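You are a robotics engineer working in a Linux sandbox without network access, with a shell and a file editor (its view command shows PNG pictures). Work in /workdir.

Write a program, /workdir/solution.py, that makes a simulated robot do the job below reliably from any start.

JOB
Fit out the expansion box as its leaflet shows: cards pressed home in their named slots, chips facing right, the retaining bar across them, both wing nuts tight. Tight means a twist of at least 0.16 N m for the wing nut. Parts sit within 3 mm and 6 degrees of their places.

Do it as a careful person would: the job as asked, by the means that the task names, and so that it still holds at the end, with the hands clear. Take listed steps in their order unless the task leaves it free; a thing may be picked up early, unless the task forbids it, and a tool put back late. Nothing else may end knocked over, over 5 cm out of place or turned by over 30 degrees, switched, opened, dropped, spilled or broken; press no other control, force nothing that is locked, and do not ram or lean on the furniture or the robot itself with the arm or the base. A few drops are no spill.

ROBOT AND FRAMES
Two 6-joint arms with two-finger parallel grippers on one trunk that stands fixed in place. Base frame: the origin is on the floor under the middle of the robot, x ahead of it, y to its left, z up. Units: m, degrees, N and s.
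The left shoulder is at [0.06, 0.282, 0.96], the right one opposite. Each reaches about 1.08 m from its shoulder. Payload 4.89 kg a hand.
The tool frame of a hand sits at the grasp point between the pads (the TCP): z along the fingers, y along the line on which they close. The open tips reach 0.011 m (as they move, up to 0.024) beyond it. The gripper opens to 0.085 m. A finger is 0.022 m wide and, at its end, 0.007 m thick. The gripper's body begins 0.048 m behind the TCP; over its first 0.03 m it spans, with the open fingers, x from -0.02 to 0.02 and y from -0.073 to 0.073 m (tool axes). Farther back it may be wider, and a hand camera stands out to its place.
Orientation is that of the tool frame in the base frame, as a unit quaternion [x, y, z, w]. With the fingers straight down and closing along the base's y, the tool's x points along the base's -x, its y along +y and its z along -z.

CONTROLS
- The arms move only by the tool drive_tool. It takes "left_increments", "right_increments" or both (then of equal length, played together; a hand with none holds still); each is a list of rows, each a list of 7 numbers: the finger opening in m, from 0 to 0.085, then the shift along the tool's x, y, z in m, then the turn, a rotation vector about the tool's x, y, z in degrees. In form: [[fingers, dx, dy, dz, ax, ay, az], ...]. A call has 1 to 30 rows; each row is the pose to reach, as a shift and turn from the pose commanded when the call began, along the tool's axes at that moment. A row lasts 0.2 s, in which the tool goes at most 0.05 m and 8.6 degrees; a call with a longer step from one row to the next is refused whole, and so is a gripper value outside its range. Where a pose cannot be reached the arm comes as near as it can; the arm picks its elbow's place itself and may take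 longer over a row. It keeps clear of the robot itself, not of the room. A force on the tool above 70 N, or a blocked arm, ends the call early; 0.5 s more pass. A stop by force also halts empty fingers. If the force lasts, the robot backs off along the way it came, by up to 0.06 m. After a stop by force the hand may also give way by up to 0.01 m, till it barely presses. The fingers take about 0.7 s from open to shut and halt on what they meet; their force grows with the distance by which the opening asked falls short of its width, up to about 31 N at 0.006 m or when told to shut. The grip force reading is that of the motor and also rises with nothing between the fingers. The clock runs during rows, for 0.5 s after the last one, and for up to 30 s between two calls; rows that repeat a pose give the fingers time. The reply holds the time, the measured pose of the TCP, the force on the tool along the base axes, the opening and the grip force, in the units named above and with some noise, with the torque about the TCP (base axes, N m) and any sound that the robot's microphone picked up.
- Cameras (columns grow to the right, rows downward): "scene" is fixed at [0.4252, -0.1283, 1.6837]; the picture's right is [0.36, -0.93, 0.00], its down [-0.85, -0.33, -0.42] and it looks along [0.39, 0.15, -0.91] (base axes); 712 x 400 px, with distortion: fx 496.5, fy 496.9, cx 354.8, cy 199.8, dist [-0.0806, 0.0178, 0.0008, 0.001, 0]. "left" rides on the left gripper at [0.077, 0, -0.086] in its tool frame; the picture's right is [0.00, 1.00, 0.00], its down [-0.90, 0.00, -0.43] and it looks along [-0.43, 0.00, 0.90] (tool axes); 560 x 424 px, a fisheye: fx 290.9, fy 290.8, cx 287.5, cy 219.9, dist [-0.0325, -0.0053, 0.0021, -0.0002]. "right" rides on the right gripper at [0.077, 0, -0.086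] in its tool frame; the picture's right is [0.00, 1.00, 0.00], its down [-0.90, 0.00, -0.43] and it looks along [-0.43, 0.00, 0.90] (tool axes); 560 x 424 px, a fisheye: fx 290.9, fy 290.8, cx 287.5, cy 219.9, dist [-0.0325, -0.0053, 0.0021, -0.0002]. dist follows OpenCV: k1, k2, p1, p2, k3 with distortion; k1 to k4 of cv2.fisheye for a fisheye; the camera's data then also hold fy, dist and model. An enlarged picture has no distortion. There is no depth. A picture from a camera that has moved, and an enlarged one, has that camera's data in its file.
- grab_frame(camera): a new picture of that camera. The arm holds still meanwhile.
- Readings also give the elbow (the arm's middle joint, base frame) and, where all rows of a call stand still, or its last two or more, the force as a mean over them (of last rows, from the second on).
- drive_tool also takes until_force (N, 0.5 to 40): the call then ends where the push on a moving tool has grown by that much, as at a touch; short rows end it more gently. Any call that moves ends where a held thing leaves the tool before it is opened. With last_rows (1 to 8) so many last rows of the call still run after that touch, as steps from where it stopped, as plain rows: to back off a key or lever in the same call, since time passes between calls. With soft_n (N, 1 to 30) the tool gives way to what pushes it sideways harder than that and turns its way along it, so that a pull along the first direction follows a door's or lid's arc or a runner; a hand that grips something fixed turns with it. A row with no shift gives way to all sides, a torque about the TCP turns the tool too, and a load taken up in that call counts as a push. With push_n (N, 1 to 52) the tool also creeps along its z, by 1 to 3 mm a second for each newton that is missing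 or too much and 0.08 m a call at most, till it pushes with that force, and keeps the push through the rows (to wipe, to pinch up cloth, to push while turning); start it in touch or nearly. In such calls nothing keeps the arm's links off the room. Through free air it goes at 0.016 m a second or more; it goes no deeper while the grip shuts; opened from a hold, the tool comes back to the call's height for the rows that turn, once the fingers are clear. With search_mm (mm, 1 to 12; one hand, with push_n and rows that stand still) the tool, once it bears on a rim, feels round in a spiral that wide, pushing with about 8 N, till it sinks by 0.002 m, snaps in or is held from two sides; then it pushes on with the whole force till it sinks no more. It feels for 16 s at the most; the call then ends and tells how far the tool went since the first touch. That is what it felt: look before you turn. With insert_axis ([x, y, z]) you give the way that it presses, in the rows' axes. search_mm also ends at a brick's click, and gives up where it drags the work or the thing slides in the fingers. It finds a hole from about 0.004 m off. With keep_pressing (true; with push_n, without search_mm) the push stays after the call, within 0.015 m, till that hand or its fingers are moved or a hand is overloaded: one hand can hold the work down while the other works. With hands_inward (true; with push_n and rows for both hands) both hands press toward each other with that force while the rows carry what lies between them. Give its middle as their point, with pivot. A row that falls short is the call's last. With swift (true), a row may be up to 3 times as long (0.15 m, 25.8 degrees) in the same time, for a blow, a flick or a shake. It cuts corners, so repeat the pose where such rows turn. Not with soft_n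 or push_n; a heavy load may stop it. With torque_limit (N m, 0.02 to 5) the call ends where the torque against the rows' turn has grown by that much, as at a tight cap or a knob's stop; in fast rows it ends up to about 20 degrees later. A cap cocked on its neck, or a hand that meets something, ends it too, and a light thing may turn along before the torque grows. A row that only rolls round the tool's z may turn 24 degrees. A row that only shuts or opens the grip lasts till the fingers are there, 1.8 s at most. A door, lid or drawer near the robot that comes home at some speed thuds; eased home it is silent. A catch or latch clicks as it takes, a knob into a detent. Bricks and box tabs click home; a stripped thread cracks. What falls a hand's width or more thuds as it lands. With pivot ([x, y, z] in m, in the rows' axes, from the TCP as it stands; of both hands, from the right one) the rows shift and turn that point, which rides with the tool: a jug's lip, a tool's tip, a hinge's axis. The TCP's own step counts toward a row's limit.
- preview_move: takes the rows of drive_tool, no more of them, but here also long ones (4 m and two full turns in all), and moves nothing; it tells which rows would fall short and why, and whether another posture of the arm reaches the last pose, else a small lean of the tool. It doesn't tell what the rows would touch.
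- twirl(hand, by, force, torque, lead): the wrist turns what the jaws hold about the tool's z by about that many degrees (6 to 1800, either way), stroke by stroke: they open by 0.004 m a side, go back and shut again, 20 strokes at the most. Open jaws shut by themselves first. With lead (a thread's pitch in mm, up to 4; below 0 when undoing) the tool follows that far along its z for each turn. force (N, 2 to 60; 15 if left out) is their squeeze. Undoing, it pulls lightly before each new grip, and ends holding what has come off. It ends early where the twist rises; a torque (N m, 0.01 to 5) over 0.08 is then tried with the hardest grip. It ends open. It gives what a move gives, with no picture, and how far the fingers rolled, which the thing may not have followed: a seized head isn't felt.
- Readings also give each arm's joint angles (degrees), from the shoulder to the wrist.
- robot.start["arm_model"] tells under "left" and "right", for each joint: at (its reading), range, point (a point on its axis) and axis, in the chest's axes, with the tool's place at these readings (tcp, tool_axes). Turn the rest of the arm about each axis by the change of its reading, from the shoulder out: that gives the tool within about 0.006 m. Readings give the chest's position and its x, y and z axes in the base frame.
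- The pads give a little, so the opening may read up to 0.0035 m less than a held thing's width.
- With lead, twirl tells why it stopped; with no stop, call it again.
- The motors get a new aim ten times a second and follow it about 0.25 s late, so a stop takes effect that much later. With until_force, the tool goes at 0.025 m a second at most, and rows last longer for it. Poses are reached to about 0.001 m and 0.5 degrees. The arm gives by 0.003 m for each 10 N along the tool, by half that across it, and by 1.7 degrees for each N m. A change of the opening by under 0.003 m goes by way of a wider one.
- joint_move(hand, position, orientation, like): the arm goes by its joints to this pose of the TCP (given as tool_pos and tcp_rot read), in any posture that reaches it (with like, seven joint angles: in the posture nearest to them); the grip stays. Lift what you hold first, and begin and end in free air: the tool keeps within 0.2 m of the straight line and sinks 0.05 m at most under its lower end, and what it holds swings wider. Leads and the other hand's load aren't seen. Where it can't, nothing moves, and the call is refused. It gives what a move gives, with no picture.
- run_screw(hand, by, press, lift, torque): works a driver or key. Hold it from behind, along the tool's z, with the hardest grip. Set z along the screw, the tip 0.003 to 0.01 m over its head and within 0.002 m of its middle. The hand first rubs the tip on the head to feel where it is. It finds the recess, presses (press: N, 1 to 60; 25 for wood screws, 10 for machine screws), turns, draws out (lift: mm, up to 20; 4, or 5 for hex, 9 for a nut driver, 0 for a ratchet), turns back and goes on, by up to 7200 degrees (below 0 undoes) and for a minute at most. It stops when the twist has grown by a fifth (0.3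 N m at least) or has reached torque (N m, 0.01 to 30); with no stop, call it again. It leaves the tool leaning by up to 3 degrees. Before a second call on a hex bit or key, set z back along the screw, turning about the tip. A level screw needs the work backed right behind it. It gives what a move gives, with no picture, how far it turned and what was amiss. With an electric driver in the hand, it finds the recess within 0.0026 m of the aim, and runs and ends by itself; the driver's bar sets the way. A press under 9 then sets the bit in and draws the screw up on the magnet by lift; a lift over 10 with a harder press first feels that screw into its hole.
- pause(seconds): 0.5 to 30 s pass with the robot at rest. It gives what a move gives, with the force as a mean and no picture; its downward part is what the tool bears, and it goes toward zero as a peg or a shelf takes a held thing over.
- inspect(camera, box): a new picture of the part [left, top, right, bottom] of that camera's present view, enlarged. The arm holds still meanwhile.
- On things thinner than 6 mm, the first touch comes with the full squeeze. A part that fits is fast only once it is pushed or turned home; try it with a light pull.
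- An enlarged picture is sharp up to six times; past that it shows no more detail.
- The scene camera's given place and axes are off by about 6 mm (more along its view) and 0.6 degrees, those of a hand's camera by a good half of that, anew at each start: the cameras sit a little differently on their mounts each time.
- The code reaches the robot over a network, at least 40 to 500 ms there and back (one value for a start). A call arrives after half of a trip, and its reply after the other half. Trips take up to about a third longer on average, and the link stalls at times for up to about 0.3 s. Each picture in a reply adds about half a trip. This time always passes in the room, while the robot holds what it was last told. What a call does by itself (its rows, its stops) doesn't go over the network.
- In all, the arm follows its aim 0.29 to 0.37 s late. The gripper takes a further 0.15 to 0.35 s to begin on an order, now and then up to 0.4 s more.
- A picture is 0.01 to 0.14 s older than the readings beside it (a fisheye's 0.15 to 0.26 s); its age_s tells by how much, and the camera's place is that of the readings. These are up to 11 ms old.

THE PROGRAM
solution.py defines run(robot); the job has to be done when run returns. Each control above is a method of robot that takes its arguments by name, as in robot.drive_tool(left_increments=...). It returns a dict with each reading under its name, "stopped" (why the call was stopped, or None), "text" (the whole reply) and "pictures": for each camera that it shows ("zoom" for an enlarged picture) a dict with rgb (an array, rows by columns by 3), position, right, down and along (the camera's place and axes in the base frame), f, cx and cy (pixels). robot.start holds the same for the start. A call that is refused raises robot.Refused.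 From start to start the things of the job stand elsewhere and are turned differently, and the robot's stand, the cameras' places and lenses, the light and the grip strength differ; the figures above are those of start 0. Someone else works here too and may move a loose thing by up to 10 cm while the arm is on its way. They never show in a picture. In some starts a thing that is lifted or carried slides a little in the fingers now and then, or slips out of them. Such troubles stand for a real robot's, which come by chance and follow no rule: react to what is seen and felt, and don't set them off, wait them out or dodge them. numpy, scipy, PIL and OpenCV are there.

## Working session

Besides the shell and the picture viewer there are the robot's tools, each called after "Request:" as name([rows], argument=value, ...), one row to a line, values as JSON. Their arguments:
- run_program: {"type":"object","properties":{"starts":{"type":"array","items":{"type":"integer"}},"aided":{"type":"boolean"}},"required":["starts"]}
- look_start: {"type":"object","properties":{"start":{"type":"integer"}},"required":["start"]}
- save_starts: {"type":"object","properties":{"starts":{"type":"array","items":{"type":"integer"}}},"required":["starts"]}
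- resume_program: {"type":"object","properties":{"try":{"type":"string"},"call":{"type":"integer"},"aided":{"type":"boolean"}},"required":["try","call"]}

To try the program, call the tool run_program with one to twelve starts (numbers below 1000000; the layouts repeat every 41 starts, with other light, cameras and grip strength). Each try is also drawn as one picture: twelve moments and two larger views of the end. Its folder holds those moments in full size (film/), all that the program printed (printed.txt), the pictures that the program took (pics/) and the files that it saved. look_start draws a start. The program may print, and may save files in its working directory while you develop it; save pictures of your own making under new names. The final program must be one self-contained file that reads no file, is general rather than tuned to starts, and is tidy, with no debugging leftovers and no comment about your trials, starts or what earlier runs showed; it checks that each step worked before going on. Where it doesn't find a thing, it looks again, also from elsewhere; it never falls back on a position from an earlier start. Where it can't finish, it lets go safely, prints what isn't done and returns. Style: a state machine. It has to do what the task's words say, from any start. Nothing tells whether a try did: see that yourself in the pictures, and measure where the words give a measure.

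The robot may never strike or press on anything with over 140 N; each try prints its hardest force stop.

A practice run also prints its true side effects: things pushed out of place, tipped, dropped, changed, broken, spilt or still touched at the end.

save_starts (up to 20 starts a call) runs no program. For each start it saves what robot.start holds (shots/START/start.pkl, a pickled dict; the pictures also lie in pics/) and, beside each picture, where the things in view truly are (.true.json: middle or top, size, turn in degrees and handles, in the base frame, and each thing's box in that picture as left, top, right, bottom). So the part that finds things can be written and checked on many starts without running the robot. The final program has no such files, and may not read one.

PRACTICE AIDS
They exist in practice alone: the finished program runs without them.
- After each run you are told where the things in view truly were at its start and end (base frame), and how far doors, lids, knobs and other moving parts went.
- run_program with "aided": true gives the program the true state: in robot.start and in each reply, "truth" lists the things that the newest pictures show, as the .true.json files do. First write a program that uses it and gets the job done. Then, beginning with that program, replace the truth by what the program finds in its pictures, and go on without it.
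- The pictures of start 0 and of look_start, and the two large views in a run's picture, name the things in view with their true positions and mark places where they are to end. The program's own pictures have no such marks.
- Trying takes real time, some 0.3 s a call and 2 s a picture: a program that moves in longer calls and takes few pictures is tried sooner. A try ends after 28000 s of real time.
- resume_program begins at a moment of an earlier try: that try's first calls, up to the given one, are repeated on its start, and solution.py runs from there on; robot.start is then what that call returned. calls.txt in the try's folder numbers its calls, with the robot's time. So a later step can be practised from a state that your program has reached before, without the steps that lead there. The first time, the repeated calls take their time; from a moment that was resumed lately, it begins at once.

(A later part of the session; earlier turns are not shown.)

Request:
run_program(starts=[0,2,7,8,13,17], aided=true)

```text
start 0: the program ran to its end; ended at 885 s after 483 calls; force stops 0; side effects: none; picture: runs/036_start0/film.png
truly, at the start (base frame, m): expansion box middle [0.739, 0.086, 0.8], turned -97.0 degrees; retaining bar middle [0.744, 0.257, 0.759], turned 5.0 degrees; memory card middle [0.787, -0.206, 0.788], turned -70.0 degrees; video card middle [0.75, -0.103, 0.788], turned 110.0 degrees; sound card middle [0.799, -0.24, 0.788], turned -70.0 degrees; disk card middle [0.763, -0.139, 0.788], turned -70.0 degrees; printer card middle [0.774, -0.17, 0.788], turned 110.0 degrees; wing nut middle [0.706, 0.346, 0.748], turned -75.0 degrees; wing nut middle [0.763, 0.357, 0.748], turned 61.0 degrees; bar rest middle [0.744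, 0.257, 0.747], turned -85.0 degrees; card holder middle [0.775, -0.171, 0.752], turned -70.0 degrees
truly, at the end (base frame, m): expansion box middle [0.739, 0.086, 0.8], turned -97.0 degrees; retaining bar middle [0.744, 0.257, 0.759], turned 5.0 degrees; memory card middle [0.787, -0.206, 0.788], turned -70.0 degrees; video card middle [0.75, -0.103, 0.788], turned 110.0 degrees; sound card middle [0.799, -0.24, 0.788], turned -70.0 degrees; disk card middle [0.763, -0.139, 0.788], turned -70.0 degrees; printer card middle [0.774, -0.17, 0.788], turned 110.0 degrees; wing nut middle [0.759, 0.188, 0.867], turned 173.0 degrees; wing nut middle [0.742, 0.218, 0.746], turned 12.0 degrees; folded club t-shirt middle [0.482, 0.688, 0.771], turned -89.0 degrees; folded club t-shirt middle [0.485, 0.692, 0.75], turned -91.0 degrees; microswitch middle [0.533, -0.59, 0.745], turned 70.0 degrees; microswitch middle [0.524, -0.659, 0.745], turned -165.0 degrees; microswitch middle [0.585, -0.651, 0.745], turned 10.0 degrees
11 troubles; left: [] [885.0, 483] 107 views 812s real

start 2: the program ran to its end; ended at 1102 s after 556 calls; force stops 0; side effects: xb nut1 is still touched; picture: runs/036_start2/film.png
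truly, at the start (base frame, m): expansion box middle [0.767, 0.0, 0.8], turned -85.0 degrees; retaining bar middle [0.719, 0.186, 0.759], turned 17.0 degrees; memory card middle [0.783, -0.309, 0.788], turned -100.0 degrees; video card middle [0.802, -0.201, 0.788], turned 80.0 degrees; sound card middle [0.777, -0.345, 0.788], turned -100.0 degrees; disk card middle [0.796, -0.239, 0.788], turned -100.0 degrees; printer card middle [0.79, -0.272, 0.788], turned 80.0 degrees; wing nut middle [0.776, 0.292, 0.748], turned 145.0 degrees; wing nut middle [0.82, 0.418, 0.748], turned 149.0 degrees; bar rest middle [0.719, 0.186, 0.747], turned -73.0 degrees; card holder middle [0.79, -0.273, 0.752], turned -100.0 degrees; microswitch middle [0.533, -0.64, 0.745], turned 70.0 degrees; expansion box leaflet middle [0.931, 0.0, 0.889], turned -90.0 degrees
truly, at the end (base frame, m): expansion box middle [0.767, 0.0, 0.8], turned -85.0 degrees; retaining bar middle [0.719, 0.186, 0.759], turned 17.0 degrees; memory card middle [0.783, -0.309, 0.788], turned -100.0 degrees; video card middle [0.802, -0.201, 0.788], turned 80.0 degrees; sound card middle [0.777, -0.345, 0.788], turned -100.0 degrees; disk card middle [0.796, -0.239, 0.788], turned -100.0 degrees; printer card middle [0.79, -0.272, 0.788], turned 80.0 degrees; wing nut middle [0.716, 0.295, 0.748], turned -64.0 degrees; wing nut middle [0.82, 0.419, 0.778], turned 149.0 degrees; bar rest middle [0.719, 0.186, 0.747], turned -73.0 degrees; folded club t-shirt middle [0.482, 0.638, 0.771], turned -89.0 degrees; folded club t-shirt middle [0.485, 0.642, 0.75], turned -91.0 degrees; expansion box leaflet middle [0.931, 0.0, 0.889], turned -90.0 degrees; microswitch middle [0.533, -0.64, 0.745], turned 70.0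 degrees
5 troubles; left: ['right wing nut'] [1102.3, 556] 164 views 1120s real

start 7: the program ran to its end; ended at 940 s after 491 calls; force stops 0; side effects: none; picture: runs/036_start7/film.png
truly, at the start (base frame, m): expansion box middle [0.738, 0.062, 0.8], turned 96.0 degrees; retaining bar middle [0.821, 0.283, 0.759], turned -1.0 degrees; memory card middle [0.716, -0.234, 0.788], turned -97.0 degrees; video card middle [0.729, -0.124, 0.788], turned 83.0 degrees; sound card middle [0.712, -0.27, 0.788], turned -97.0 degrees; disk card middle [0.725, -0.162, 0.788], turned -97.0 degrees; printer card middle [0.721, -0.196, 0.788], turned 83.0 degrees; wing nut middle [0.682, 0.333, 0.748], turned 1.0 degrees; wing nut middle [0.733, 0.38, 0.748], turned -31.0 degrees; card holder middle [0.721, -0.197, 0.752], turned -97.0 degrees; expansion box leaflet middle [0.903, 0.013, 0.889], turned -93.0 degrees; microswitch middle [0.533, -0.59, 0.745], turned 70.0 degrees; bar rest middle [0.821, 0.283, 0.747], turned -91.0 degrees
truly, at the end (base frame, m): expansion box middle [0.738, 0.062, 0.8], turned 96.0 degrees; retaining bar middle [0.821, 0.283, 0.759], turned -1.0 degrees; memory card middle [0.716, -0.234, 0.788], turned -97.0 degrees; video card middle [0.729, -0.124, 0.788], turned 83.0 degrees; sound card middle [0.712, -0.27, 0.788], turned -97.0 degrees; disk card middle [0.725, -0.162, 0.788], turned -97.0 degrees; printer card middle [0.721, -0.196, 0.788], turned 83.0 degrees; wing nut middle [0.724, 0.076, 0.769], turned -81.0 degrees; wing nut middle [0.677, 0.223, 0.746], turned -71.0 degrees; microswitch middle [0.533, -0.59, 0.745], turned 70.0 degrees; folded club t-shirt middle [0.482, 0.688, 0.771],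 turned -89.0 degrees; microswitch middle [0.524, -0.659, 0.745], turned -165.0 degrees; microswitch middle [0.585, -0.651, 0.745], turned 10.0 degrees
8 troubles; left: [] [939.8, 491] 141 views 919s real

start 8: the program ran to its end; ended at 572 s after 327 calls; force stops 0; side effects: none; picture: runs/036_start8/film.png
truly, at the start (base frame, m): expansion box middle [0.748, -0.057, 0.8], turned -77.0 degrees; retaining bar middle [0.733, 0.121, 0.759], turned 4.0 degrees; memory card middle [0.717, -0.369, 0.788], turned -84.0 degrees; video card middle [0.707, -0.259, 0.788], turned 96.0 degrees; sound card middle [0.721, -0.405, 0.788], turned -84.0 degrees; disk card middle [0.71, -0.297, 0.788], turned -84.0 degrees; printer card middle [0.714, -0.331, 0.788], turned 96.0 degrees; wing nut middle [0.727, 0.289, 0.748], turned 142.0 degrees; wing nut middle [0.864, 0.361, 0.748], turned -99.0 degrees; card holder middle [0.714, -0.332, 0.752], turned -84.0 degrees; bar rest middle [0.733, 0.121, 0.747], turned -86.0 degrees; microswitch middle [0.533, -0.69, 0.745], turned 70.0 degrees; stick shaft middle [0.699, -0.755, 0.788], turned -90.0 degrees; gate plate middle [0.659, -0.755, 0.761], turned -90.0 degrees; parts rest middle [0.677, -0.755, 0.749], turned -90.0 degrees; microswitch middle [0.585, -0.751, 0.745], turned 10.0 degrees
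truly, at the end (base frame, m): expansion box middle [0.748, -0.057, 0.8], turned -77.0 degrees; retaining bar middle [0.733, 0.121, 0.759], turned 4.0 degrees; memory card middle [0.717, -0.369, 0.788], turned -84.0 degrees; video card middle [0.707, -0.259, 0.788], turned 96.0 degrees; sound card middle [0.721, -0.405, 0.788], turned -84.0 degrees; disk card middle [0.71, -0.297, 0.788], turned -84.0 degrees; printer card middle [0.714, -0.331, 0.788], turned 96.0 degrees; wing nut middle [0.673, -0.121, 0.748], turned 75.0 degrees; wing nut middle [0.856, 0.02, 0.748], turned -71.0 degrees; folded club t-shirt middle [0.482, 0.588, 0.771], turned -89.0 degrees; folded club t-shirt middle [0.485, 0.592, 0.75], turned -91.0 degrees; card holder middle [0.714, -0.332, 0.752], turned -84.0 degrees
10 troubles; left: [] [572.3, 327] 81 views 587s real

start 13: the program ran to its end; ended at 1139 s after 623 calls; force stops 0; side effects: none; picture: runs/036_start13/film.png
truly, at the start (base frame, m): expansion box middle [0.453, 0.52, 0.8], turned -139.0 degrees; retaining bar middle [0.342, 0.609, 0.759], turned 49.0 degrees; memory card middle [0.661, 0.313, 0.788], turned -23.0 degrees; video card middle [0.559, 0.356, 0.788], turned 157.0 degrees; sound card middle [0.694, 0.3, 0.788], turned -23.0 degrees; disk card middle [0.595, 0.341, 0.788], turned -23.0 degrees; printer card middle [0.626, 0.328, 0.788], turned 157.0 degrees; wing nut middle [0.245, 0.713, 0.748], turned 132.0 degrees; wing nut middle [0.277, 0.759, 0.748], turned -171.0 degrees; bar rest middle [0.342, 0.609, 0.747], turned -41.0 degrees; expansion box leaflet middle [0.638, 0.616, 0.889], turned -47.0 degrees; microswitch middle [0.794, -0.111, 0.745], turned 115.0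 degrees; card holder middle [0.627, 0.328, 0.752], turned -23.0 degrees; microswitch middle [0.836, -0.166, 0.745], turned -120.0 degrees; microswitch middle [0.874, -0.117, 0.745], turned 55.0 degrees
truly, at the end (base frame, m): expansion box middle [0.453, 0.52, 0.8], turned -139.0 degrees; retaining bar middle [0.342, 0.609, 0.759], turned 49.0 degrees; memory card middle [0.661, 0.313, 0.788], turned -23.0 degrees; video card middle [0.559, 0.356, 0.788], turned 157.0 degrees; sound card middle [0.694, 0.3, 0.788], turned -23.0 degrees; disk card middle [0.595, 0.341, 0.788], turned -23.0 degrees; printer card middle [0.626, 0.328, 0.788], turned 157.0 degrees; wing nut middle [0.36, 0.471, 0.76], turned -45.0 degrees; wing nut middle [0.538, 0.582, 0.867], turned 86.0 degrees; card holder middle [0.627, 0.328, 0.752], turned -23.0 degrees; microswitch middle [0.794, -0.111, 0.745], turned 115.0 degrees
12 troubles; left: ['right wing nut'] [1139.2, 623] 164 views 1133s real

start 17: the program ran to its end; ended at 1143 s after 579 calls; force stops 0; side effects: none; picture: runs/036_start17/film.png
truly, at the start (base frame, m): expansion box middle [0.494, -0.524, 0.8], turned -127.0 degrees; retaining bar middle [0.649, -0.354, 0.759], turned -42.0 degrees; memory card middle [0.251, -0.693, 0.788], turned -125.0 degrees; video card middle [0.314, -0.603, 0.788], turned 55.0 degrees; sound card middle [0.23, -0.722, 0.788], turned -125.0 degrees; disk card middle [0.292, -0.634, 0.788], turned -125.0 degrees; printer card middle [0.273, -0.662, 0.788], turned 55.0 degrees; wing nut middle [0.742, -0.206, 0.748], turned -49.0 degrees; wing nut middle [0.779, -0.3, 0.748], turned -116.0 degrees; stick shaft middle [-0.075, -0.993, 0.788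], turned -135.0 degrees; card holder middle [0.272, -0.663, 0.752], turned -125.0 degrees; gate plate middle [-0.103, -0.964, 0.761], turned -135.0 degrees; parts rest middle [-0.091, -0.977, 0.749], turned -135.0 degrees; folded club t-shirt middle [0.721, 0.11, 0.771], turned -134.0 degrees; bar rest middle [0.649, -0.354, 0.747], turned -132.0 degrees; folded club t-shirt middle [0.726, 0.11, 0.75], turned -136.0 degrees
truly, at the end (base frame, m): expansion box middle [0.494, -0.524, 0.8], turned -127.0 degrees; retaining bar middle [0.649, -0.354, 0.759], turned -42.0 degrees; memory card middle [0.251, -0.693, 0.788], turned -125.0 degrees; video card middle [0.314, -0.603, 0.788], turned 55.0 degrees; sound card middle [0.23, -0.722, 0.788], turned -125.0 degrees; disk card middle [0.292, -0.634, 0.788], turned -125.0 degrees; printer card middle [0.273, -0.662, 0.788], turned 55.0 degrees; wing nut middle [0.649, -0.242, 0.748], turned 128.0 degrees; card holder middle [0.272, -0.663, 0.752], turned -125.0 degrees; expansion box leaflet middle [0.579, -0.676, 0.889], turned -134.0 degrees
5 troubles; left: ['left wing nut', 'right wing nut'] [1143.2, 579] 182 views 1223s real
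```

```bash
cd /workdir/runs; for d in 036_*; do echo == $d; grep -v "find_box\|survey\|finish\|thud" $d/dev.txt | sed 's/wing nut/nut/g; s/ c[0-9]* / /' | cut -c1-150; done
```

```text
== 036_start0
210s TROUBLE carry DROPPED on purpose
229s LOOSE fit30 v38-40 nut share 0.92 at [748.2 302.4 742.8] err [-0.3 -0.4  0.8] yaw 0.1 tilt 90.8/90 13s
229s grasp left nut left makeshift w31 at [-1.2  3.1  5.2] lean 71 cost 0.50 world lean 20 1s
265s take False width 39.8/30.5 [-0.1 -0.1 -0.1]
265s TROUBLE pick the left nut was not gripped
284s LOOSE fit41 v43-45 retaining bar share 0.68 at [727.0 256.3 751.2] err [0.3 0.7 0.5] yaw -0.4 tilt 2.3/0 11s
312s LOOSE fit49 v47-49 nut share 0.97 at [762.2 293.6 742.0] err [-0.3  0.3  0.5] yaw 0.5 tilt 0.3/0 10s
348s TROUBLE carry DROPPED on purpose
369s LOOSE fit58 v52-54 nut share 0.98 at [753.9 312.3 741.8] err [ 0.2 -0.5  0.1] yaw 0.3 tilt 91.2/90 12s
369s grasp left nut left makeshift w32 at [ 1.2 -4.1  5.2] lean 71 cost 0.00 world lean 20 1s
400s take True width 32.6/31.6 [-0.6  0.2  4.3]
402s put_down left nut left
404s spot [708.3 341.6 743.8] tilt 33 lean 37 1s
438s LOOSE fit69 v59-61 nut share 0.94 at [713.5 340.8 741.0] err [0.1 0.1 0.1] yaw -0.0 tilt 0.7/0 12s
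470s TROUBLE carry DROPPED on purpose
498s TROUBLE try_thread the left nut did not take its thread
539s the left nut is in place
565s TROUBLE carry DROPPED on purpose
584s LOOSE fit85 v71-73 nut share 0.97 at [722.6 358.3 741.8] err [ 0.0 -0.4  0.2] yaw 0.1 tilt 122.9/122 12s
584s grasp right nut left makeshift w33 at [-0.0 -2.2  5.1] lean 83 cost 0.40 world lean 40 0s
607s take True width 32.9/33.0 [-0.6  0.2  3.4]
609s put_down right nut left
611s spot [707.6 341.6 743.7] tilt 33 lean 48 2s
647s LOOSE fit96 v78-80 nut share 0.99 at [712.9 339.1 740.5] err [-0.2 -0.0  0.2] yaw 0.5 tilt 0.0/0 21s
675s TROUBLE carry DROPPED on purpose
695s LOOSE fit105 v83-85 nut share 0.98 at [710.6 340.2 741.6] err [-0.5  0.1  0.4] yaw 0.5 tilt 0.5/0 18s
731s TROUBLE carry DROPPED on purpose
751s LOOSE fit114 v88-90 nut share 0.95 at [743.1 218.4 741.7] err [-0.5  0.7  0.5] yaw -0.5 tilt 90.6/90 12s
751s NO GRASP right nut [[-0.93503, -0.29529, 0.19627, 0.73983], [-0.19019, -0.04948, -0.9805, 0.22685], [0.29924, -0.95413, -0.0099, 0.74661], [0.0, 
751s TROUBLE pick the right nut lies where no hand can grasp it
780s LOOSE fit124 v92-94 retaining bar share 0.84 at [726.5 253.1 750.9] err [0.2 0.6 0.6] yaw -0.4 tilt 0.3/0 15s
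808s LOOSE fit132 v96-98 nut share 0.95 at [742.9 218.5 741.9] err [-0.5  0.6  0.2] yaw -0.3 tilt 90.0/90 7s
808s NO GRASP right nut [[-0.93567, -0.28839, 0.20335, 0.73977], [-0.19434, -0.05986, -0.97911, 0.22673], [0.29454, -0.95564, -4e-05, 0.74624], [0.0, 
808s TROUBLE pick the right nut lies where no hand can grasp it
836s LOOSE fit142 v100-102 retaining bar share 0.82 at [727.1 253.1 751.0] err [0.5 0.7 0.4] yaw -0.4 tilt 0.7/0 18s
866s LOOSE fit150 v104-106 nut share 0.94 at [742.7 218.2 741.7] err [-0.5  0.6  0.7] yaw -0.3 tilt 90.0/90 15s
866s NO GRASP right nut [[-0.93513, -0.29108, 0.20201, 0.73978], [-0.19294, -0.05988, -0.97938, 0.22671], [0.29717, -0.95482, -0.00016, 0.74674], [0.0
866s TROUBLE pick the right nut lies where no hand can grasp it
881s give_up right nut left
881s SKIPPED right nut
== 036_start13
152s take False width 45.6/33.0 [ 0.0 -0.1 -0.1]
152s TROUBLE pick the left nut was not gripped
170s LOOSE fit24 v32-34 nut share 0.95 at [312.8 709.3 741.8] err [ 0.1 -0.4  0.1] yaw 0.6 tilt 0.4/0 12s
204s TROUBLE carry DROPPED on purpose
232s TROUBLE try_thread the left nut did not take its thread
238s TROUBLE carry DROPPED on purpose
245s grasp left nut left firm w33 at [0.0 0.0 2.0] lean 0 cost 0.00 world lean 0 0s
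265s TROUBLE try_thread the left nut did not take its thread
271s TROUBLE carry DROPPED on purpose
278s grasp left nut left firm w33 at [0.0 0.0 2.0] lean 0 cost 0.00 world lean 0 1s
296s TROUBLE try_thread the left nut did not take its thread
334s the left nut is in place
358s TROUBLE carry DROPPED on purpose
374s LOOSE fit46 v50-52 nut share 0.96 at [232.7 737.9 740.0] err [0.0 0.1 0.2] yaw 0.6 tilt 0.2/0 18s
407s TROUBLE carry DROPPED on purpose
424s LOOSE fit55 v55-57 nut share 0.97 at [235.1 739.6 740.4] err [-0.1  0.3  0.2] yaw 0.6 tilt 0.2/0 20s
460s TROUBLE carry DROPPED on purpose
482s LOOSE fit64 v61-63 nut share 0.57 at [216.0 444.5 742.7] err [-179.1  -58.0   11.9] yaw 34.7 tilt 94.5/60 7s
496s LOOSE fit72 v61-65 nut share 0.17 at [180.9 412.8 771.8] err [-194.9  -75.9   58.4] yaw -22.4 tilt 85.2/60 10s
517s LOOSE fit80 v66-68 nut share 0.37 at [520.6 790.6 739.1] err [-38.1 203.6 -94.4] yaw -61.4 tilt 133.9/0 10s
532s LOOSE fit88 v66-70 nut share 0.47 at [499.8 785.4 772.4] err [ -32.4  206.1 -100.4] yaw -48.8 tilt 157.3/0 16s
561s LOOSE fit96 v72-74 nut share 0.13 at [877.7 162.6 742.8] err [ 325.9 -422.1  -71.2] yaw 56.6 tilt 110.8/0 24s
587s LOOSE fit104 v76-78 nut share 0.00 at [524.6 329.8 763.5] err [ 198.5 -132.5    7.4] yaw 27.7 tilt 67.8/60 9s
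608s LOOSE fit112 v79-81 nut share 0.40 at [774.9 447.1 753.9] err [ 221.4 -140.2  -77.8] yaw -51.7 tilt 174.0/0 11s
625s LOOSE fit120 v79-83 nut share 0.30 at [759.4 441.8 789.0] err [ 217.4 -143.9  -56.5] yaw -27.3 tilt 95.7/0 22s
652s fit121 v85 search/search/examine_nut left nut share 0.28 moved [-0.3  0.2  0.0] [0.0 0.0 1.4] err [-194.8   83.4  -12.1] yaw -71.3 tilt 0.0/60
670s LOOSE fit129 v87-89 nut share 0.00 at [507.0 186.7 740.4] err [ 166.2 -239.9  -22.1] yaw 11.7 tilt 15.2/60 9s
670s NOT FOUND right nut [{'name': 'nut', 'centre': [0.36, 0.471, 0.76], 'size': [0.033, 0.013, 0.017], 'yaw': -45.0, 'tilt': 60, 'foot_top_z': [0.744
699s LOOSE fit137 v92-94 nut share 0.39 at [215.0 442.5 742.0] err [-175.7  -54.3   17.9] yaw 51.4 tilt 92.6/60 7s
713s LOOSE fit145 v92-96 nut share 0.24 at [184.3 416.9 777.9] err [-191.0  -84.0   58.4] yaw -62.3 tilt 127.8/60 17s
736s LOOSE fit153 v97-99 nut share 0.32 at [526.3 796.2 741.2] err [-43.7 200.7 -93.7] yaw 83.1 tilt 99.7/0 7s
763s LOOSE fit161 v102-104 nut share 0.00 at [524.5 329.8 763.4] err [ 198.9 -128.0   12.9] yaw -52.6 tilt 65.1/60 8s
781s LOOSE fit169 v105-107 nut share 0.35 at [777.1 448.8 753.9] err [ 222.6 -139.7  -83.9] yaw -49.4 tilt 127.1/0 7s
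796s LOOSE fit177 v105-109 nut share 0.31 at [760.7 442.4 783.0] err [ 218.4 -143.4  -55.1] yaw -44.8 tilt 101.7/0 8s
817s fit178 v111 search/search/examine_nut left nut share 0.38 moved [-0.5  0.1 -0.0] [0.0 0.0 0.1] err [-196.0   87.5  -12.1] yaw -72.5 tilt 0.0/60
835s LOOSE fit186 v113-115 nut share 0.00 at [504.6 178.9 741.1] err [ 170.5 -247.9  -19.0] yaw -32.5 tilt 117.9/60 4s
835s NOT FOUND right nut [{'name': 'nut', 'centre': [0.36, 0.471, 0.76], 'size': [0.033, 0.013, 0.017], 'yaw': -45.0, 'tilt': 60, 'foot_top_z': [0.744
835s TROUBLE find_part the right nut is not to be found
864s LOOSE fit194 v118-120 nut share 0.39 at [529.5 797.9 739.3] err [-42.8 201.1 -92.9] yaw 26.8 tilt 86.3/0 13s
880s LOOSE fit202 v118-122 nut share 0.41 at [495.1 782.9 774.1] err [-40.4 202.9 -93.2] yaw -55.6 tilt 142.7/0 7s
908s LOOSE fit210 v125-127 nut share 0.00 at [525.4 331.4 763.5] err [ 192.5 -138.4    3.2] yaw -83.1 tilt 139.6/60 7s
926s LOOSE fit218 v128-130 nut share 0.31 at [777.4 448.8 754.9] err [ 228.8 -134.9  -69.0] yaw -42.3 tilt 101.2/0 6s
951s LOOSE fit226 v132-134 nut share 0.36 at [502.9 775.3 740.7] err [-44.5 202.6 -86.8] yaw 4.7 tilt 73.7/0 5s
965s LOOSE fit234 v132-136 nut share 0.50 at [493.3 784.5 780.3] err [-69.4 189.5 -47.7] yaw -39.6 tilt 90.8/0 12s
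994s LOOSE fit242 v138-140 nut share 0.00 at [505.8 183.4 740.4] err [ 163.2 -243.9  -16.3] yaw 7.5 tilt 46.0/60 6s
994s NOT FOUND right nut [{'name': 'nut', 'centre': [0.36, 0.471, 0.76], 'size': [0.033, 0.013, 0.017], 'yaw': -45.0, 'tilt': 60, 'foot_top_z': [0.744
1020s LOOSE fit250 v143-145 nut share 0.40 at [523.4 793.9 741.2] err [-35.5 205.0 -99.7] yaw 88.0 tilt 101.4/0 6s
1035s LOOSE fit258 v143-147 nut share 0.30 at [502.3 786.9 767.2] err [-46.6 198.2 -88.7] yaw 3.1 tilt 74.6/0 8s
1065s LOOSE fit266 v150-152 nut share 0.00 at [525.3 330.2 763.5] err [ 201.2 -134.1  -10.1] yaw -68.8 tilt 144.7/60 4s
1081s LOOSE fit274 v153-155 nut share 0.41 at [781.8 451.6 752.7] err [ 217.6 -143.5  -87.1] yaw -21.6 tilt 93.7/0 5s
1096s LOOSE fit282 v153-157 nut share 0.31 at [755.8 438.6 779.9] err [ 218.9 -142.4  -49.1] yaw -22.2 tilt 94.8/0 9s
1121s fit283 v159 search/search/examine_nut left nut share 0.31 moved [ 2.5  0.9 -0.0] [0.0 0.0 5.1] err [-194.5   85.8  -12.1] yaw -66.3 tilt 0.0/60
1139s LOOSE fit291 v161-163 nut share 0.00 at [505.1 187.4 739.9] err [ 161.3 -234.7  -21.4] yaw -12.7 tilt 139.3/60 6s
1139s NOT FOUND right nut [{'name': 'nut', 'centre': [0.36, 0.471, 0.76], 'size': [0.033, 0.013, 0.017], 'yaw': -45.0, 'tilt': 60, 'foot_top_z': [0.74
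1139s TROUBLE find_part the right nut is not to be found
== 036_start17
111s fit11 v23 search/search/examine_bar right retaining bar share 0.75 moved [-0.7  0.5  0.4] [-0.3 -0.8  0.2] err [-0.3 -0.3  0.8] yaw -0.1 tilt 0.9
155s TROUBLE carry DROPPED on purpose
171s LOOSE fit24 v32-34 nut share 0.96 at [ 686.3 -286.7  740.3] err [-0.6 -0.6  1.0] yaw 1.2 tilt 3.4/0 9s
201s TROUBLE carry DROPPED on purpose
218s LOOSE fit33 v37-39 nut share 0.63 at [ 652.8 -239.1  740.2] err [ 0.9 -2.4  9.1] yaw 24.0 tilt 61.5/180 10s
235s LOOSE fit41 v37-41 nut share 0.59 at [ 649.9 -244.5  757.2] err [ 0.3 -2.3 10.1] yaw 23.4 tilt 60.0/180 15s
252s fit42 v42 search/search/examine_nut right nut share 0.66 moved [-0.2 -0.2 -0.0] [0.0 0.0 1.0] err [ 1.8  1.3 -0.1] yaw 16.1 tilt 0.0/180
276s LOOSE fit50 v46-48 nut share 0.00 at [ 299.0 -563.5  762.4] err [-369.1 -338.4   -6.2] yaw -73.9 tilt 156.8/180 9s
292s LOOSE fit58 v49-51 nut share 0.53 at [ 265.3 -599.8  763.5] err [-385.4 -357.4   16.9] yaw -70.8 tilt 112.5/180 9s
307s LOOSE fit66 v49-53 nut share 0.00 at [ 263.7 -599.3  764.8] err [-385.2 -356.9   19.5] yaw -70.4 tilt 73.9/180 17s
333s LOOSE fit74 v54-56 nut share 0.00 at [ 198.2 -487.9  740.7] err [-425.4 -202.9   -8.7] yaw 22.7 tilt 163.3/180 13s
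347s fit75 v57 search/search/examine_nut right nut share 0.64 moved [-0.1 -1.9  0.0] [0.0 0.0 6.2] err [-443.3 -463.0   -0.1] yaw 18.1 tilt 0.0/180
351s fit76 v58 search/search/examine_nut right nut share 0.24 moved [-0.1 -0.1 -0.0] [0.0 0.0 0.0] err [-492.8 -300.0   -0.1] yaw -38.7 tilt 0.0/180
355s fit77 v59 search/search/examine_nut right nut share 0.51 moved [ 0.1 -0.1  0.0] [ 0.0  0.0 -0.9] err [-468.9 -264.7   -0.1] yaw 8.8 tilt 0.0/180
380s LOOSE fit85 v62-64 nut share 0.43 at [ 456.3 -844.2  746.4] err [-220.0 -593.6   38.0] yaw 58.1 tilt 100.3/180 17s
396s LOOSE fit93 v62-66 nut share 0.56 at [ 428.9 -835.5  786.0] err [-209.2 -597.6   17.4] yaw 10.6 tilt 162.4/180 9s
396s NOT FOUND left nut [{'name': 'nut', 'centre': [0.649, -0.242, 0.748], 'size': [0.033, 0.013, 0.017], 'yaw': 128.0, 'tilt': 180, 'foot_top_z': [0.
425s LOOSE fit101 v68-70 nut share 0.66 at [ 653.3 -239.7  740.4] err [-0.6 -3.5  7.4] yaw 16.8 tilt 57.1/180 10s
442s LOOSE fit109 v68-72 nut share 0.59 at [ 648.3 -245.7  755.5] err [ 0.3 -2.2  9.9] yaw 21.5 tilt 57.4/180 15s
458s fit110 v73 search/search/examine_nut right nut share 0.62 moved [ 0.0  0.1 -0.0] [ 0.0  0.0 -1.0] err [ 2.2  2.0 -0.1] yaw 19.6 tilt 0.0/180
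482s LOOSE fit118 v77-79 nut share 0.00 at [ 298.4 -563.3  762.4] err [-350.4 -349.1    1.9] yaw 31.4 tilt 132.4/180 9s
492s fit119 v80 search/search/examine_nut right nut share 0.68 moved [ 1.3 -0.1 -0.0] [ 0.0  0.0 -0.0] err [-445.6 -463.5   -0.1] yaw 11.3 tilt 0.0/18
518s LOOSE fit127 v83-85 nut share 0.41 at [ 458.5 -845.0  744.4] err [-217.9 -595.8   33.3] yaw -60.1 tilt 82.4/180 18s
535s LOOSE fit135 v83-87 nut share 0.43 at [ 430.9 -837.7  781.3] err [-223.2 -586.3   49.0] yaw 14.6 tilt 140.1/180 17s
535s NOT FOUND left nut [{'name': 'nut', 'centre': [0.649, -0.242, 0.748], 'size': [0.033, 0.013, 0.017], 'yaw': 128.0, 'tilt': 180, 'foot_top_z': [0.
535s TROUBLE find_part the left nut is not to be found
569s LOOSE fit143 v89-91 nut share 0.63 at [ 652.8 -239.5  740.6] err [-3.0 -1.0  8.4] yaw 11.9 tilt 59.3/180 12s
588s LOOSE fit151 v89-93 nut share 0.56 at [ 646.0 -242.8  756.5] err [ 0.5 -2.7 10.1] yaw 25.0 tilt 61.9/180 15s
605s fit152 v94 search/search/examine_nut right nut share 0.64 moved [-0.0  0.3 -0.0] [ 0.0  0.0 -2.3] err [ 2.0  1.5 -0.1] yaw 17.3 tilt 0.0/180
629s LOOSE fit160 v98-100 nut share 0.00 at [ 298.6 -563.1  762.4] err [-374.7 -344.8  -22.6] yaw -73.0 tilt 167.9/180 6s
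640s fit161 v101 search/search/examine_nut right nut share 0.66 moved [ 1.2  0.0 -0.0] [0.0 0.0 0.3] err [-445.5 -464.1   -0.1] yaw 10.6 tilt 0.0/180
666s LOOSE fit169 v104-106 nut share 0.43 at [ 457.9 -844.3  745.1] err [-219.7 -593.2   38.2] yaw 64.3 tilt 98.6/180 8s
680s LOOSE fit177 v104-108 nut share 0.57 at [ 429.2 -835.1  786.2] err [-209.6 -598.7   24.0] yaw 13.2 tilt 153.5/180 12s
680s NOT FOUND left nut [{'name': 'nut', 'centre': [0.649, -0.242, 0.748], 'size': [0.033, 0.013, 0.017], 'yaw': 128.0, 'tilt': 180, 'foot_top_z': [0.
708s LOOSE fit185 v110-112 nut share 0.64 at [ 652.8 -239.6  740.4] err [ 0.2 -3.4  5.1] yaw 22.4 tilt 63.3/180 16s
727s LOOSE fit193 v110-114 nut share 0.60 at [ 649.1 -245.5  753.2] err [ 0.4 -2.4  9.7] yaw 24.4 tilt 60.6/180 14s
743s fit194 v115 search/search/examine_nut right nut share 0.64 moved [ 0.0 -0.2 -0.0] [0.0 0.0 0.1] err [ 2.0  1.4 -0.1] yaw 17.4 tilt 0.0/180
767s LOOSE fit202 v119-121 nut share 0.00 at [ 297.8 -563.1  762.6] err [-366.9 -328.1  -20.1] yaw -78.8 tilt 129.4/180 9s
783s LOOSE fit210 v122-124 nut share 0.37 at [ 265.7 -599.2  763.8] err [-354.3 -324.0   17.0] yaw -4.2 tilt 50.1/180 5s
796s LOOSE fit218 v122-126 nut share 0.00 at [ 294.8 -566.0  765.1] err [-340.0 -321.3   27.1] yaw 25.9 tilt 51.1/180 13s
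813s fit219 v127 search/search/examine_nut right nut share 0.35 moved [-1.5  0.5 -0.0] [0.0 0.0 3.5] err [-497.5 -329.5   -0.1] yaw -1.2 tilt 0.0/180
817s fit220 v128 search/search/examine_nut right nut share 0.70 moved [ 1.5  0.0 -0.0] [ 0.0  0.0 -0.3] err [-445.9 -463.3   -0.1] yaw 11.3 tilt 0.0/1
843s LOOSE fit228 v131-133 nut share 0.46 at [ 457.5 -844.1  744.3] err [-218.1 -593.8   28.5] yaw 41.9 tilt 102.8/180 8s
857s LOOSE fit236 v131-135 nut share 0.50 at [ 430.7 -835.6  776.5] err [-209.1 -598.1   19.4] yaw 12.5 tilt 155.6/180 9s
857s NOT FOUND left nut [{'name': 'nut', 'centre': [0.649, -0.242, 0.748], 'size': [0.033, 0.013, 0.017], 'yaw': 128.0, 'tilt': 180, 'foot_top_z': [0.
857s TROUBLE find_part the left nut is not to be found
887s LOOSE fit244 v137-139 nut share 0.60 at [ 652.9 -239.6  740.5] err [-0.4 -2.3 12.0] yaw 28.8 tilt 63.6/180 6s
903s LOOSE fit252 v137-141 nut share 0.58 at [ 648.6 -244.5  760.1] err [ 0.2 -2.2 10.4] yaw 24.2 tilt 60.1/180 12s
918s fit253 v142 search/search/examine_nut right nut share 0.64 moved [-0.1 -0.2 -0.0] [0.0 0.0 1.2] err [ 2.0  1.5 -0.1] yaw 16.2 tilt 0.0/180
942s LOOSE fit261 v146-148 nut share 0.00 at [ 298.5 -563.6  762.5] err [-370.0 -344.2  -21.8] yaw 14.1 tilt 124.7/180 5s
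952s fit262 v149 search/search/examine_nut right nut share 0.67 moved [ 0.7 -0.1 -0.0] [0.0 0.0 0.3] err [-445.4 -463.6   -0.1] yaw 11.5 tilt 0.0/180
956s fit263 v150 search/search/examine_nut right nut share 0.29 moved [-0.1 -0.1  0.0] [0.0 0.0 1.0] err [-503.0 -313.0   -0.1] yaw 62.2 tilt 0.0/180
< truncated lines 152-159 >
...71 nut share 0.00 at [ 299.0 -563.5  762.4] err [-377.2 -339.1  -15.4] yaw -88.6 tilt 8.8/180 6s
1094s fit306 v172 search/search/examine_nut right nut share 0.68 moved [ 0.7 -0.8 -0.0] [ 0.0  0.0 -3.1] err [-443.6 -464.0   -0.1] yaw 9.0 tilt 0.0/1
1098s fit307 v173 search/search/examine_nut right nut share 0.30 moved [0.2 0.0 0.0] [ 0.0  0.0 -1.1] err [-488.8 -311.0   -0.1] yaw -5.3 tilt 0.0/180
1101s fit308 v174 search/search/examine_nut right nut share 0.27 moved [-0.0 -0.0 -0.0] [ 0.0  0.0 -1.7] err [-502.1 -311.8   -0.1] yaw 52.5 tilt 0.0/
1127s LOOSE fit316 v177-179 nut share 0.42 at [ 456.4 -844.3  745.8] err [-215.8 -596.0   34.8] yaw 15.9 tilt 148.0/180 7s
1143s LOOSE fit324 v177-181 nut share 0.45 at [ 433.2 -837.9  782.7] err [-203.6 -601.6   14.5] yaw 7.8 tilt 167.5/180 7s
1143s NOT FOUND left nut [{'name': 'nut', 'centre': [0.649, -0.242, 0.748], 'size': [0.033, 0.013, 0.017], 'yaw': 128.0, 'tilt': 180, 'foot_top_z': [0
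1143s TROUBLE find_part the left nut is not to be found
== 036_start2
142s fit17 v29 search/search/examine_bar left retaining bar share 0.77 moved [0.0 0.2 0.1] [-0.2  0.3  0.0] err [0.5 0.4 0.1] yaw 0.2 tilt 0.3/0
188s TROUBLE carry DROPPED on purpose
206s LOOSE fit30 v38-40 nut share 0.65 at [718.4 296.6 739.9] err [ 1.3 -2.1  0.1] yaw 30.7 tilt 73.2/180 9s
223s LOOSE fit38 v38-42 nut share 0.63 at [717.3 292.7 748.1] err [ 1.2 -3.2  0.6] yaw 1.0 tilt 160.2/180 14s
241s fit39 v43 search/search/examine_nut left nut share 0.62 moved [-0.1  0.2 -0.0] [ 0.0  0.0 -1.1] err [ 1.1  0.5 -0.2] yaw 8.9 tilt 0.0/180
255s LOOSE fit47 v45-47 nut share 0.28 at [972.6 206.8 743.6] err [ 123.0 -203.6   34.7] yaw -13.6 tilt 86.5/0 12s
296s fit48 v52 search/search/examine_nut right nut share 0.14 moved [1.1 0.6 0.0] [ 0.0  0.0 -7.7] err [-190.7 -547.1   -0.2] yaw 84.8 tilt 0.0/180
296s NOT FOUND left nut [{'name': 'nut', 'centre': [0.716, 0.295, 0.748], 'size': [0.033, 0.013, 0.017], 'yaw': -64.0, 'tilt': 180, 'foot_top_z': [0.7
316s LOOSE fit56 v54-56 nut share 0.80 at [718.3 296.9 740.1] err [-0.2 -0.3  0.9] yaw 0.4 tilt 179.6/180 13s
335s LOOSE fit64 v54-58 nut share 0.60 at [715.8 294.7 748.7] err [-0.5 -1.6  9.9] yaw 20.9 tilt 54.0/180 20s
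356s fit65 v59 search/search/examine_nut left nut share 0.62 moved [-0.2 -0.3  0.0] [0.0 0.0 1.5] err [ 1.4  0.7 -0.2] yaw 11.2 tilt 0.0/180
370s LOOSE fit73 v61-63 nut share 0.35 at [975.3 206.9 742.9] err [ 123.3 -198.4   35.9] yaw 41.8 tilt 158.8/0 16s
399s LOOSE fit81 v65-67 nut share 0.12 at [ 793.3 -505.0  741.2] err [  56.5 -812.8   42.6] yaw 75.2 tilt 138.3/180 8s
423s LOOSE fit89 v69-71 nut share 0.37 at [ 978.9 -207.5  740.4] err [ 232.3 -508.9   30.8] yaw 11.9 tilt 95.4/180 9s
438s LOOSE fit97 v69-73 nut share 0.33 at [ 948.1 -213.9  778.8] err [ 235.3 -509.0   15.5] yaw 68.8 tilt 167.8/180 10s
465s NOT FOUND left nut [{'name': 'nut', 'centre': [0.716, 0.295, 0.748], 'size': [0.033, 0.013, 0.017], 'yaw': -64.0, 'tilt': 180, 'foot_top_z': [0.7
465s TROUBLE find_part the left nut is not to be found
485s LOOSE fit105 v77-79 nut share 0.64 at [718.5 296.6 739.9] err [-0.5 -0.6  8.4] yaw 21.4 tilt 53.1/180 12s
501s LOOSE fit113 v77-81 nut share 0.83 at [715.5 294.2 756.5] err [-0.1 -0.5  0.5] yaw 0.4 tilt 178.1/180 34s
501s grasp left nut left makeshift w33 at [ 0.0 -7.4 11.4] lean 140 cost 3.25 world lean 40 1s
524s fit114 v82 _run_code/pick/measure left nut share 0.73 moved [ 0.3  0.2 -0.0] [ 0.0 -0.1  0.5] err [-0.1 -0.2  0.5] yaw -0.2 tilt 178.1/180
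524s TROUBLE pick the left nut is not where it was
543s LOOSE fit122 v84-86 nut share 0.63 at [720.5 294.4 740.6] err [-0.3 -0.4  7.6] yaw 21.3 tilt 52.9/180 17s
562s LOOSE fit130 v84-88 nut share 0.59 at [715.7 294.5 755.7] err [-0.1 -1.6  9.1] yaw 18.7 tilt 51.5/180 28s
590s LOOSE fit138 v89-91 nut share 0.28 at [970.2 206.9 743.7] err [ 119.9 -201.0   38.3] yaw 54.7 tilt 78.0/0 7s
602s fit139 v92 search/search/examine_nut left nut share 0.67 moved [-0.2 -0.4 -0.0] [0.0 0.0 1.4] err [ 1.5  1.0 -0.2] yaw 12.5 tilt 0.0/180
627s LOOSE fit147 v95-97 nut share 0.11 at [ 795.0 -501.7  742.0] err [  68.0 -812.5   44.1] yaw 22.7 tilt 103.2/180 8s
650s LOOSE fit155 v99-101 nut share 0.27 at [ 979.9 -207.5  740.0] err [ 223.5 -510.0   28.1] yaw 67.0 tilt 174.7/180 10s
672s NOT FOUND left nut [{'name': 'nut', 'centre': [0.716, 0.295, 0.748], 'size': [0.033, 0.013, 0.017], 'yaw': -64.0, 'tilt': 180, 'foot_top_z': [0.7
690s LOOSE fit163 v105-107 nut share 0.61 at [720.3 294.6 740.4] err [ 0.1 -1.2  7.8] yaw 24.1 tilt 57.3/180 8s
707s LOOSE fit171 v105-109 nut share 0.60 at [716.1 293.6 755.9] err [-0.4 -1.6  9.6] yaw 20.9 tilt 53.8/180 13s
731s LOOSE fit179 v110-112 nut share 0.32 at [977.1 206.8 742.2] err [ 124.3 -208.9   31.7] yaw 34.5 tilt 89.7/0 7s
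742s fit180 v113 search/search/examine_nut left nut share 0.63 moved [-0.1 -0.0 -0.0] [0.0 0.0 0.2] err [ 0.9  0.3 -0.2] yaw 9.5 tilt 0.0/180
767s LOOSE fit188 v116-118 nut share 0.09 at [ 790.7 -502.6  739.7] err [  49.3 -818.4   37.1] yaw 28.7 tilt 115.7/180 9s
795s NOT FOUND left nut [{'name': 'nut', 'centre': [0.716, 0.295, 0.748], 'size': [0.033, 0.013, 0.017], 'yaw': -64.0, 'tilt': 180, 'foot_top_z': [0.7
795s TROUBLE find_part the left nut is not to be found
815s LOOSE fit196 v123-125 nut share 0.65 at [720.5 294.8 740.8] err [-0.5 -0.6  7.9] yaw 22.4 tilt 54.2/180 11s
832s LOOSE fit204 v123-127 nut share 0.60 at [715.5 294.2 756.0] err [-0.5 -1.6  9.5] yaw 21.0 tilt 53.8/180 9s
855s LOOSE fit212 v128-130 nut share 0.30 at [977.5 206.7 740.7] err [ 121.9 -203.3   35.6] yaw 16.0 tilt 79.6/0 8s
866s fit213 v131 search/search/examine_nut left nut share 0.65 moved [-0.2 -0.2  0.0] [0.0 0.0 1.2] err [ 1.6  0.7 -0.2] yaw 12.1 tilt 0.0/180
890s LOOSE fit221 v134-136 nut share 0.12 at [ 796.7 -505.4  741.8] err [  69.9 -814.1   45.0] yaw 66.7 tilt 153.7/180 6s
929s LOOSE fit229 v140-142 nut share 0.00 at [ 519.1 -294.9  741.8] err [-224.9 -550.0  -41.3] yaw 69.6 tilt 100.0/180 6s
929s NOT FOUND left nut [{'name': 'nut', 'centre': [0.716, 0.295, 0.748], 'size': [0.033, 0.013, 0.017], 'yaw': -64.0, 'tilt': 180, 'foot_top_z': [0.7
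953s LOOSE fit237 v144-146 nut share 0.61 at [720.8 294.4 740.2] err [-0.0 -1.0  8.2] yaw 23.9 tilt 58.8/180 7s
968s LOOSE fit245 v144-148 nut share 0.59 at [716.0 293.8 756.3] err [ 1.7 -4.2  2.3] yaw 4.6 tilt 142.3/180 10s
992s LOOSE fit253 v149-151 nut share 0.43 at [971.1 206.1 742.5] err [ 123.7 -201.6   37.3] yaw 27.5 tilt 137.9/0 6s
1007s LOOSE fit261 v149-153 nut share 0.26 at [943.6 216.4 785.2] err [ 119.5 -202.7   31.2] yaw -63.5 tilt 88.0/0 9s
1022s fit262 v154 search/search/examine_nut left nut share 0.62 moved [-0.3 -0.1 -0.0] [0.0 0.0 0.7] err [ 1.1  0.5 -0.2] yaw 9.9 tilt 0.0/180
1046s LOOSE fit270 v157-159 nut share 0.10 at [ 792.0 -504.3  739.4] err [  62.8 -817.0   38.4] yaw 72.9 tilt 105.6/180 9s
1075s NOT FOUND left nut [{'name': 'nut', 'centre': [0.716, 0.295, 0.748], 'size': [0.033, 0.013, 0.017], 'yaw': -64.0, 'tilt': 180, 'foot_top_z': [0.
1075s TROUBLE find_part the left nut is not to be found
1078s give_up left nut right
1078s SKIPPED left nut
== 036_start7
192s TROUBLE carry DROPPED on purpose
215s LOOSE fit30 v39-41 nut share 0.23 at [958.4 215.8 742.2] err [ 191.5 -153.4   33.2] yaw 16.2 tilt 167.6/0 13s
236s fit31 v43 search/search/examine_nut right nut share 0.79 moved [ 0.1 -0.0  0.0] [0.0 0.0 0.2] err [ -34.6 -344.7  -20.7] yaw 75.4 tilt 0.0/12
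250s LOOSE fit39 v45-47 nut share 0.24 at [ 931.5 -196.7  739.5] err [ 173.6 -282.0   17.3] yaw -88.3 tilt 131.3/12 11s
276s NOT FOUND left nut [{'name': 'nut', 'centre': [0.724, 0.076, 0.769], 'size': [0.033, 0.013, 0.017], 'yaw': -81.0, 'tilt': 12, 'foot_top_z': [0.75
302s LOOSE fit47 v52-54 nut share 0.20 at [950.0 218.9 743.9] err [ 191.0 -153.8   25.9] yaw 28.8 tilt 177.3/0 11s
335s LOOSE fit55 v57-59 nut share 0.22 at [ 931.4 -196.9  740.0] err [ 177.3 -280.9   12.5] yaw 85.1 tilt 148.8/12 10s
361s NOT FOUND left nut [{'name': 'nut', 'centre': [0.724, 0.076, 0.769], 'size': [0.033, 0.013, 0.017], 'yaw': -81.0, 'tilt': 12, 'foot_top_z': [0.75
361s TROUBLE find_part the left nut is not to be found
390s LOOSE fit63 v64-66 nut share 0.32 at [952.1 217.5 742.6] err [ 193.8 -154.7   20.0] yaw -52.6 tilt 90.8/0 10s
411s fit64 v68 search/search/examine_nut right nut share 0.75 moved [ 0.5 -0.2  0.0] [ 0.0  0.0 -0.3] err [ -34.6 -344.6  -20.7] yaw 74.2 tilt 0.0/12
426s LOOSE fit72 v70-72 nut share 0.26 at [ 942.6 -197.3  740.0] err [ 183.1 -280.6    3.0] yaw -84.6 tilt 115.5/12 15s
452s NOT FOUND left nut [{'name': 'nut', 'centre': [0.724, 0.076, 0.769], 'size': [0.033, 0.013, 0.017], 'yaw': -81.0, 'tilt': 12, 'foot_top_z': [0.75
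474s LOOSE fit80 v76-78 nut share 0.17 at [682.0 557.7 743.2] err [-70.9 184.3  44.4] yaw 44.9 tilt 133.1/0 8s
497s LOOSE fit88 v80-82 nut share 0.24 at [953.9 218.3 742.2] err [ 192.3 -153.9   30.1] yaw 27.0 tilt 175.0/0 8s
526s LOOSE fit96 v85-87 nut share 0.25 at [ 939.0 -196.4  739.5] err [ 174.0 -282.3   12.8] yaw -70.4 tilt 103.9/12 6s
550s NOT FOUND left nut [{'name': 'nut', 'centre': [0.724, 0.076, 0.769], 'size': [0.033, 0.013, 0.017], 'yaw': -81.0, 'tilt': 12, 'foot_top_z': [0.75
550s TROUBLE find_part the left nut is not to be found
574s LOOSE fit104 v91-93 nut share 0.13 at [684.4 558.6 743.0] err [-74.3 192.6  41.8] yaw 44.2 tilt 107.9/0 13s
598s LOOSE fit112 v95-97 nut share 0.40 at [960.1 216.3 742.4] err [ 196.8 -155.1   17.7] yaw -10.6 tilt 95.9/0 11s
616s LOOSE fit120 v95-99 nut share 0.34 at [929.6 224.9 765.7] err [ 193.6 -154.4   20.7] yaw -23.4 tilt 93.7/0 20s
654s LOOSE fit128 v102-104 nut share 0.20 at [ 937.9 -196.9  742.5] err [ 171.5 -283.2   17.2] yaw 22.2 tilt 80.0/12 14s
681s NOT FOUND left nut [{'name': 'nut', 'centre': [0.724, 0.076, 0.769], 'size': [0.033, 0.013, 0.017], 'yaw': -81.0, 'tilt': 12, 'foot_top_z': [0.75
703s LOOSE fit136 v108-110 nut share 0.11 at [680.9 557.0 743.1] err [-66.8 193.2  45.1] yaw 45.0 tilt 108.1/0 12s
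727s LOOSE fit144 v112-114 nut share 0.21 at [949.9 218.7 744.0] err [ 190.8 -153.4   29.3] yaw 29.0 tilt 173.6/0 8s
757s LOOSE fit152 v117-119 nut share 0.21 at [ 936.6 -196.8  742.4] err [ 170.8 -283.0   17.1] yaw -58.3 tilt 99.2/12 12s
784s NOT FOUND left nut [{'name': 'nut', 'centre': [0.724, 0.076, 0.769], 'size': [0.033, 0.013, 0.017], 'yaw': -81.0, 'tilt': 12, 'foot_top_z': [0.75
784s TROUBLE find_part the left nut is not to be found
787s give_up left nut right
787s SKIPPED left nut
816s TROUBLE carry DROPPED on purpose
823s fit155 v124 search/seen_in_box/measure left nut share 0.66 moved [-1.1  0.2  1.1] [-1.9  1.8 56.9] err [-5.9 87.4 98.3] yaw 53.9 tilt 2.5/12
838s LOOSE fit163 v126-128 nut share 0.60 at [679.2 224.3 740.1] err [0.8 0.5 2.9] yaw -3.6 tilt 35.9/122 5s
852s LOOSE fit171 v126-130 nut share 0.90 at [677.9 223.6 749.1] err [-0.6  0.1 -0.2] yaw -0.1 tilt 121.8/122 12s
852s NO GRASP right nut [[-0.32403, 0.49762, 0.8046, 0.66974], [0.94603, 0.17565, 0.27236, 0.22083], [-0.00579, 0.84942, -0.52768, 0.75016], [0.0, 0.0
852s TROUBLE pick the right nut lies where no hand can grasp it
881s LOOSE fit179 v132-134 nut share 0.67 at [679.0 223.5 741.5] err [-0.0 -0.1 -1.6] yaw 2.6 tilt 100.0/122 10s
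898s LOOSE fit187 v132-136 nut share 0.90 at [677.1 222.9 744.3] err [-0.4 -0.1 -0.4] yaw -0.1 tilt 121.8/122 11s
898s NO GRASP right nut [[0.32412, -0.49414, 0.8067, 0.66995], [-0.94592, -0.18147, 0.26889, 0.22068], [0.01353, -0.85023, -0.52624, 0.74996], [0.0, 0
898s TROUBLE pick the right nut lies where no hand can grasp it
926s LOOSE fit195 v138-140 nut share 0.90 at [679.1 222.8 740.9] err [-0.5  0.1 -0.4] yaw 0.1 tilt 122.0/122 6s
926s NO GRASP right nut [[-0.32659, 0.49938, 0.80247, 0.66984], [0.94514, 0.17834, 0.27367, 0.22079], [-0.00644, 0.84783, -0.53023, 0.75004], [0.0, 0.
926s TROUBLE pick the right nut lies where no hand can grasp it
936s give_up right nut left
936s SKIPPED right nut
== 036_start8
186s TROUBLE carry DROPPED on purpose
204s LOOSE fit30 v38-40 nut share 0.93 at [680.7 314.8 741.3] err [-0.6 -0.2  0.6] yaw 0.9 tilt 122.3/122 15s
204s grasp left nut left makeshift w33 at [0.1 2.7 5.4] lean 82 cost 0.37 world lean 40 0s
236s take True width 33.3/33.0 [0.2 0.9 3.1]
238s put_down left nut left
239s spot [ 640.8 -133.4  745.3] tilt 33 lean 43 2s
280s LOOSE fit41 v45-47 nut share 0.97 at [ 642.8 -132.8  741.1] err [-0.5 -0.2  1.3] yaw -0.2 tilt 0.4/0 8s
294s fit42 v48 _run_code/pick/measure right nut share 0.07 moved [-0.1  0.8  0.1] [ 0.1  0.0 -1.5] err [ 1.8 71.2  1.3] yaw 6.2 tilt 0.4/0
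294s TROUBLE pick the left nut is not where it was
313s LOOSE fit50 v50-52 nut share 0.97 at [ 640.8 -206.3  740.8] err [-0.1 -0.7  0.6] yaw 0.2 tilt 0.7/0 10s
345s TROUBLE carry DROPPED on purpose
362s LOOSE fit59 v55-57 nut share 0.98 at [ 675.8 -119.7  740.2] err [0.2 0.0 0.5] yaw 0.6 tilt 0.3/0 10s
362s NO GRASP left nut [[0.24908, -0.96848, 4e-05, 0.6732], [0.96847, 0.24907, -0.00602, -0.12091], [0.00582, 0.00154, 0.99998, 0.74022], [0.0, 0.0, 0
362s TROUBLE pick the left nut lies where no hand can grasp it
390s LOOSE fit67 v59-61 nut share 0.98 at [ 676.4 -119.2  740.8] err [ 0.3 -0.1  0.4] yaw 0.6 tilt 0.1/0 9s
390s NO GRASP left nut [[-0.24881, 0.96855, 0.00188, 0.67328], [-0.96855, -0.2488, -0.00181, -0.1211], [-0.00129, -0.00228, 1.0, 0.74007], [0.0, 0.0, 
390s TROUBLE pick the left nut lies where no hand can grasp it
417s LOOSE fit75 v63-65 nut share 0.98 at [ 675.6 -119.9  741.3] err [ 0.3 -0.1  1.0] yaw 0.5 tilt 0.1/0 13s
417s NO GRASP left nut [[-0.24976, 0.96831, -0.00042, 0.67329], [-0.96831, -0.24976, -0.0012, -0.12111], [-0.00127, 0.00011, 1.0, 0.7407], [0.0, 0.0, 
417s TROUBLE pick the left nut lies where no hand can grasp it
431s give_up left nut right
431s SKIPPED left nut
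460s TROUBLE carry DROPPED on purpose
483s LOOSE fit84 v68-70 nut share 0.97 at [ 669.9 -128.7  743.5] err [ 0.3 -0.1  0.8] yaw 0.5 tilt 0.5/0 8s
483s NO GRASP right nut [[-0.25013, 0.96816, -0.00948, 0.67339], [-0.96821, -0.25013, 0.00136, -0.12113], [-0.00105, 0.00952, 0.99995, 0.74052], [0.0,
483s TROUBLE pick the right nut lies where no hand can grasp it
507s LOOSE fit92 v72-74 nut share 0.78 at [ 675.7 -119.7  740.7] err [ 0.1 -0.7  2.0] yaw 0.3 tilt 10.1/0 14s
524s LOOSE fit100 v72-76 nut share 0.97 at [ 673.1 -121.6  750.2] err [ 0.3 -0.1  0.4] yaw 0.5 tilt 0.0/0 20s
524s NO GRASP right nut [[0.24995, -0.96826, -0.00042, 0.67331], [0.96826, 0.24995, -0.00023, -0.12114], [0.00032, -0.00035, 1.0, 0.74011], [0.0, 0.0,
524s TROUBLE pick the right nut lies where no hand can grasp it
554s LOOSE fit108 v78-80 nut share 0.97 at [ 675.9 -118.3  740.4] err [0.3 0.2 1.0] yaw 0.4 tilt 0.5/0 22s
554s NO GRASP right nut [[0.25138, -0.96788, -0.00266, 0.6733], [0.96787, 0.25136, 0.00742, -0.12089], [-0.00651, -0.00444, 0.99997, 0.74071], [0.0, 0
554s TROUBLE pick the right nut lies where no hand can grasp it
569s give_up right nut right
569s SKIPPED right nut
```

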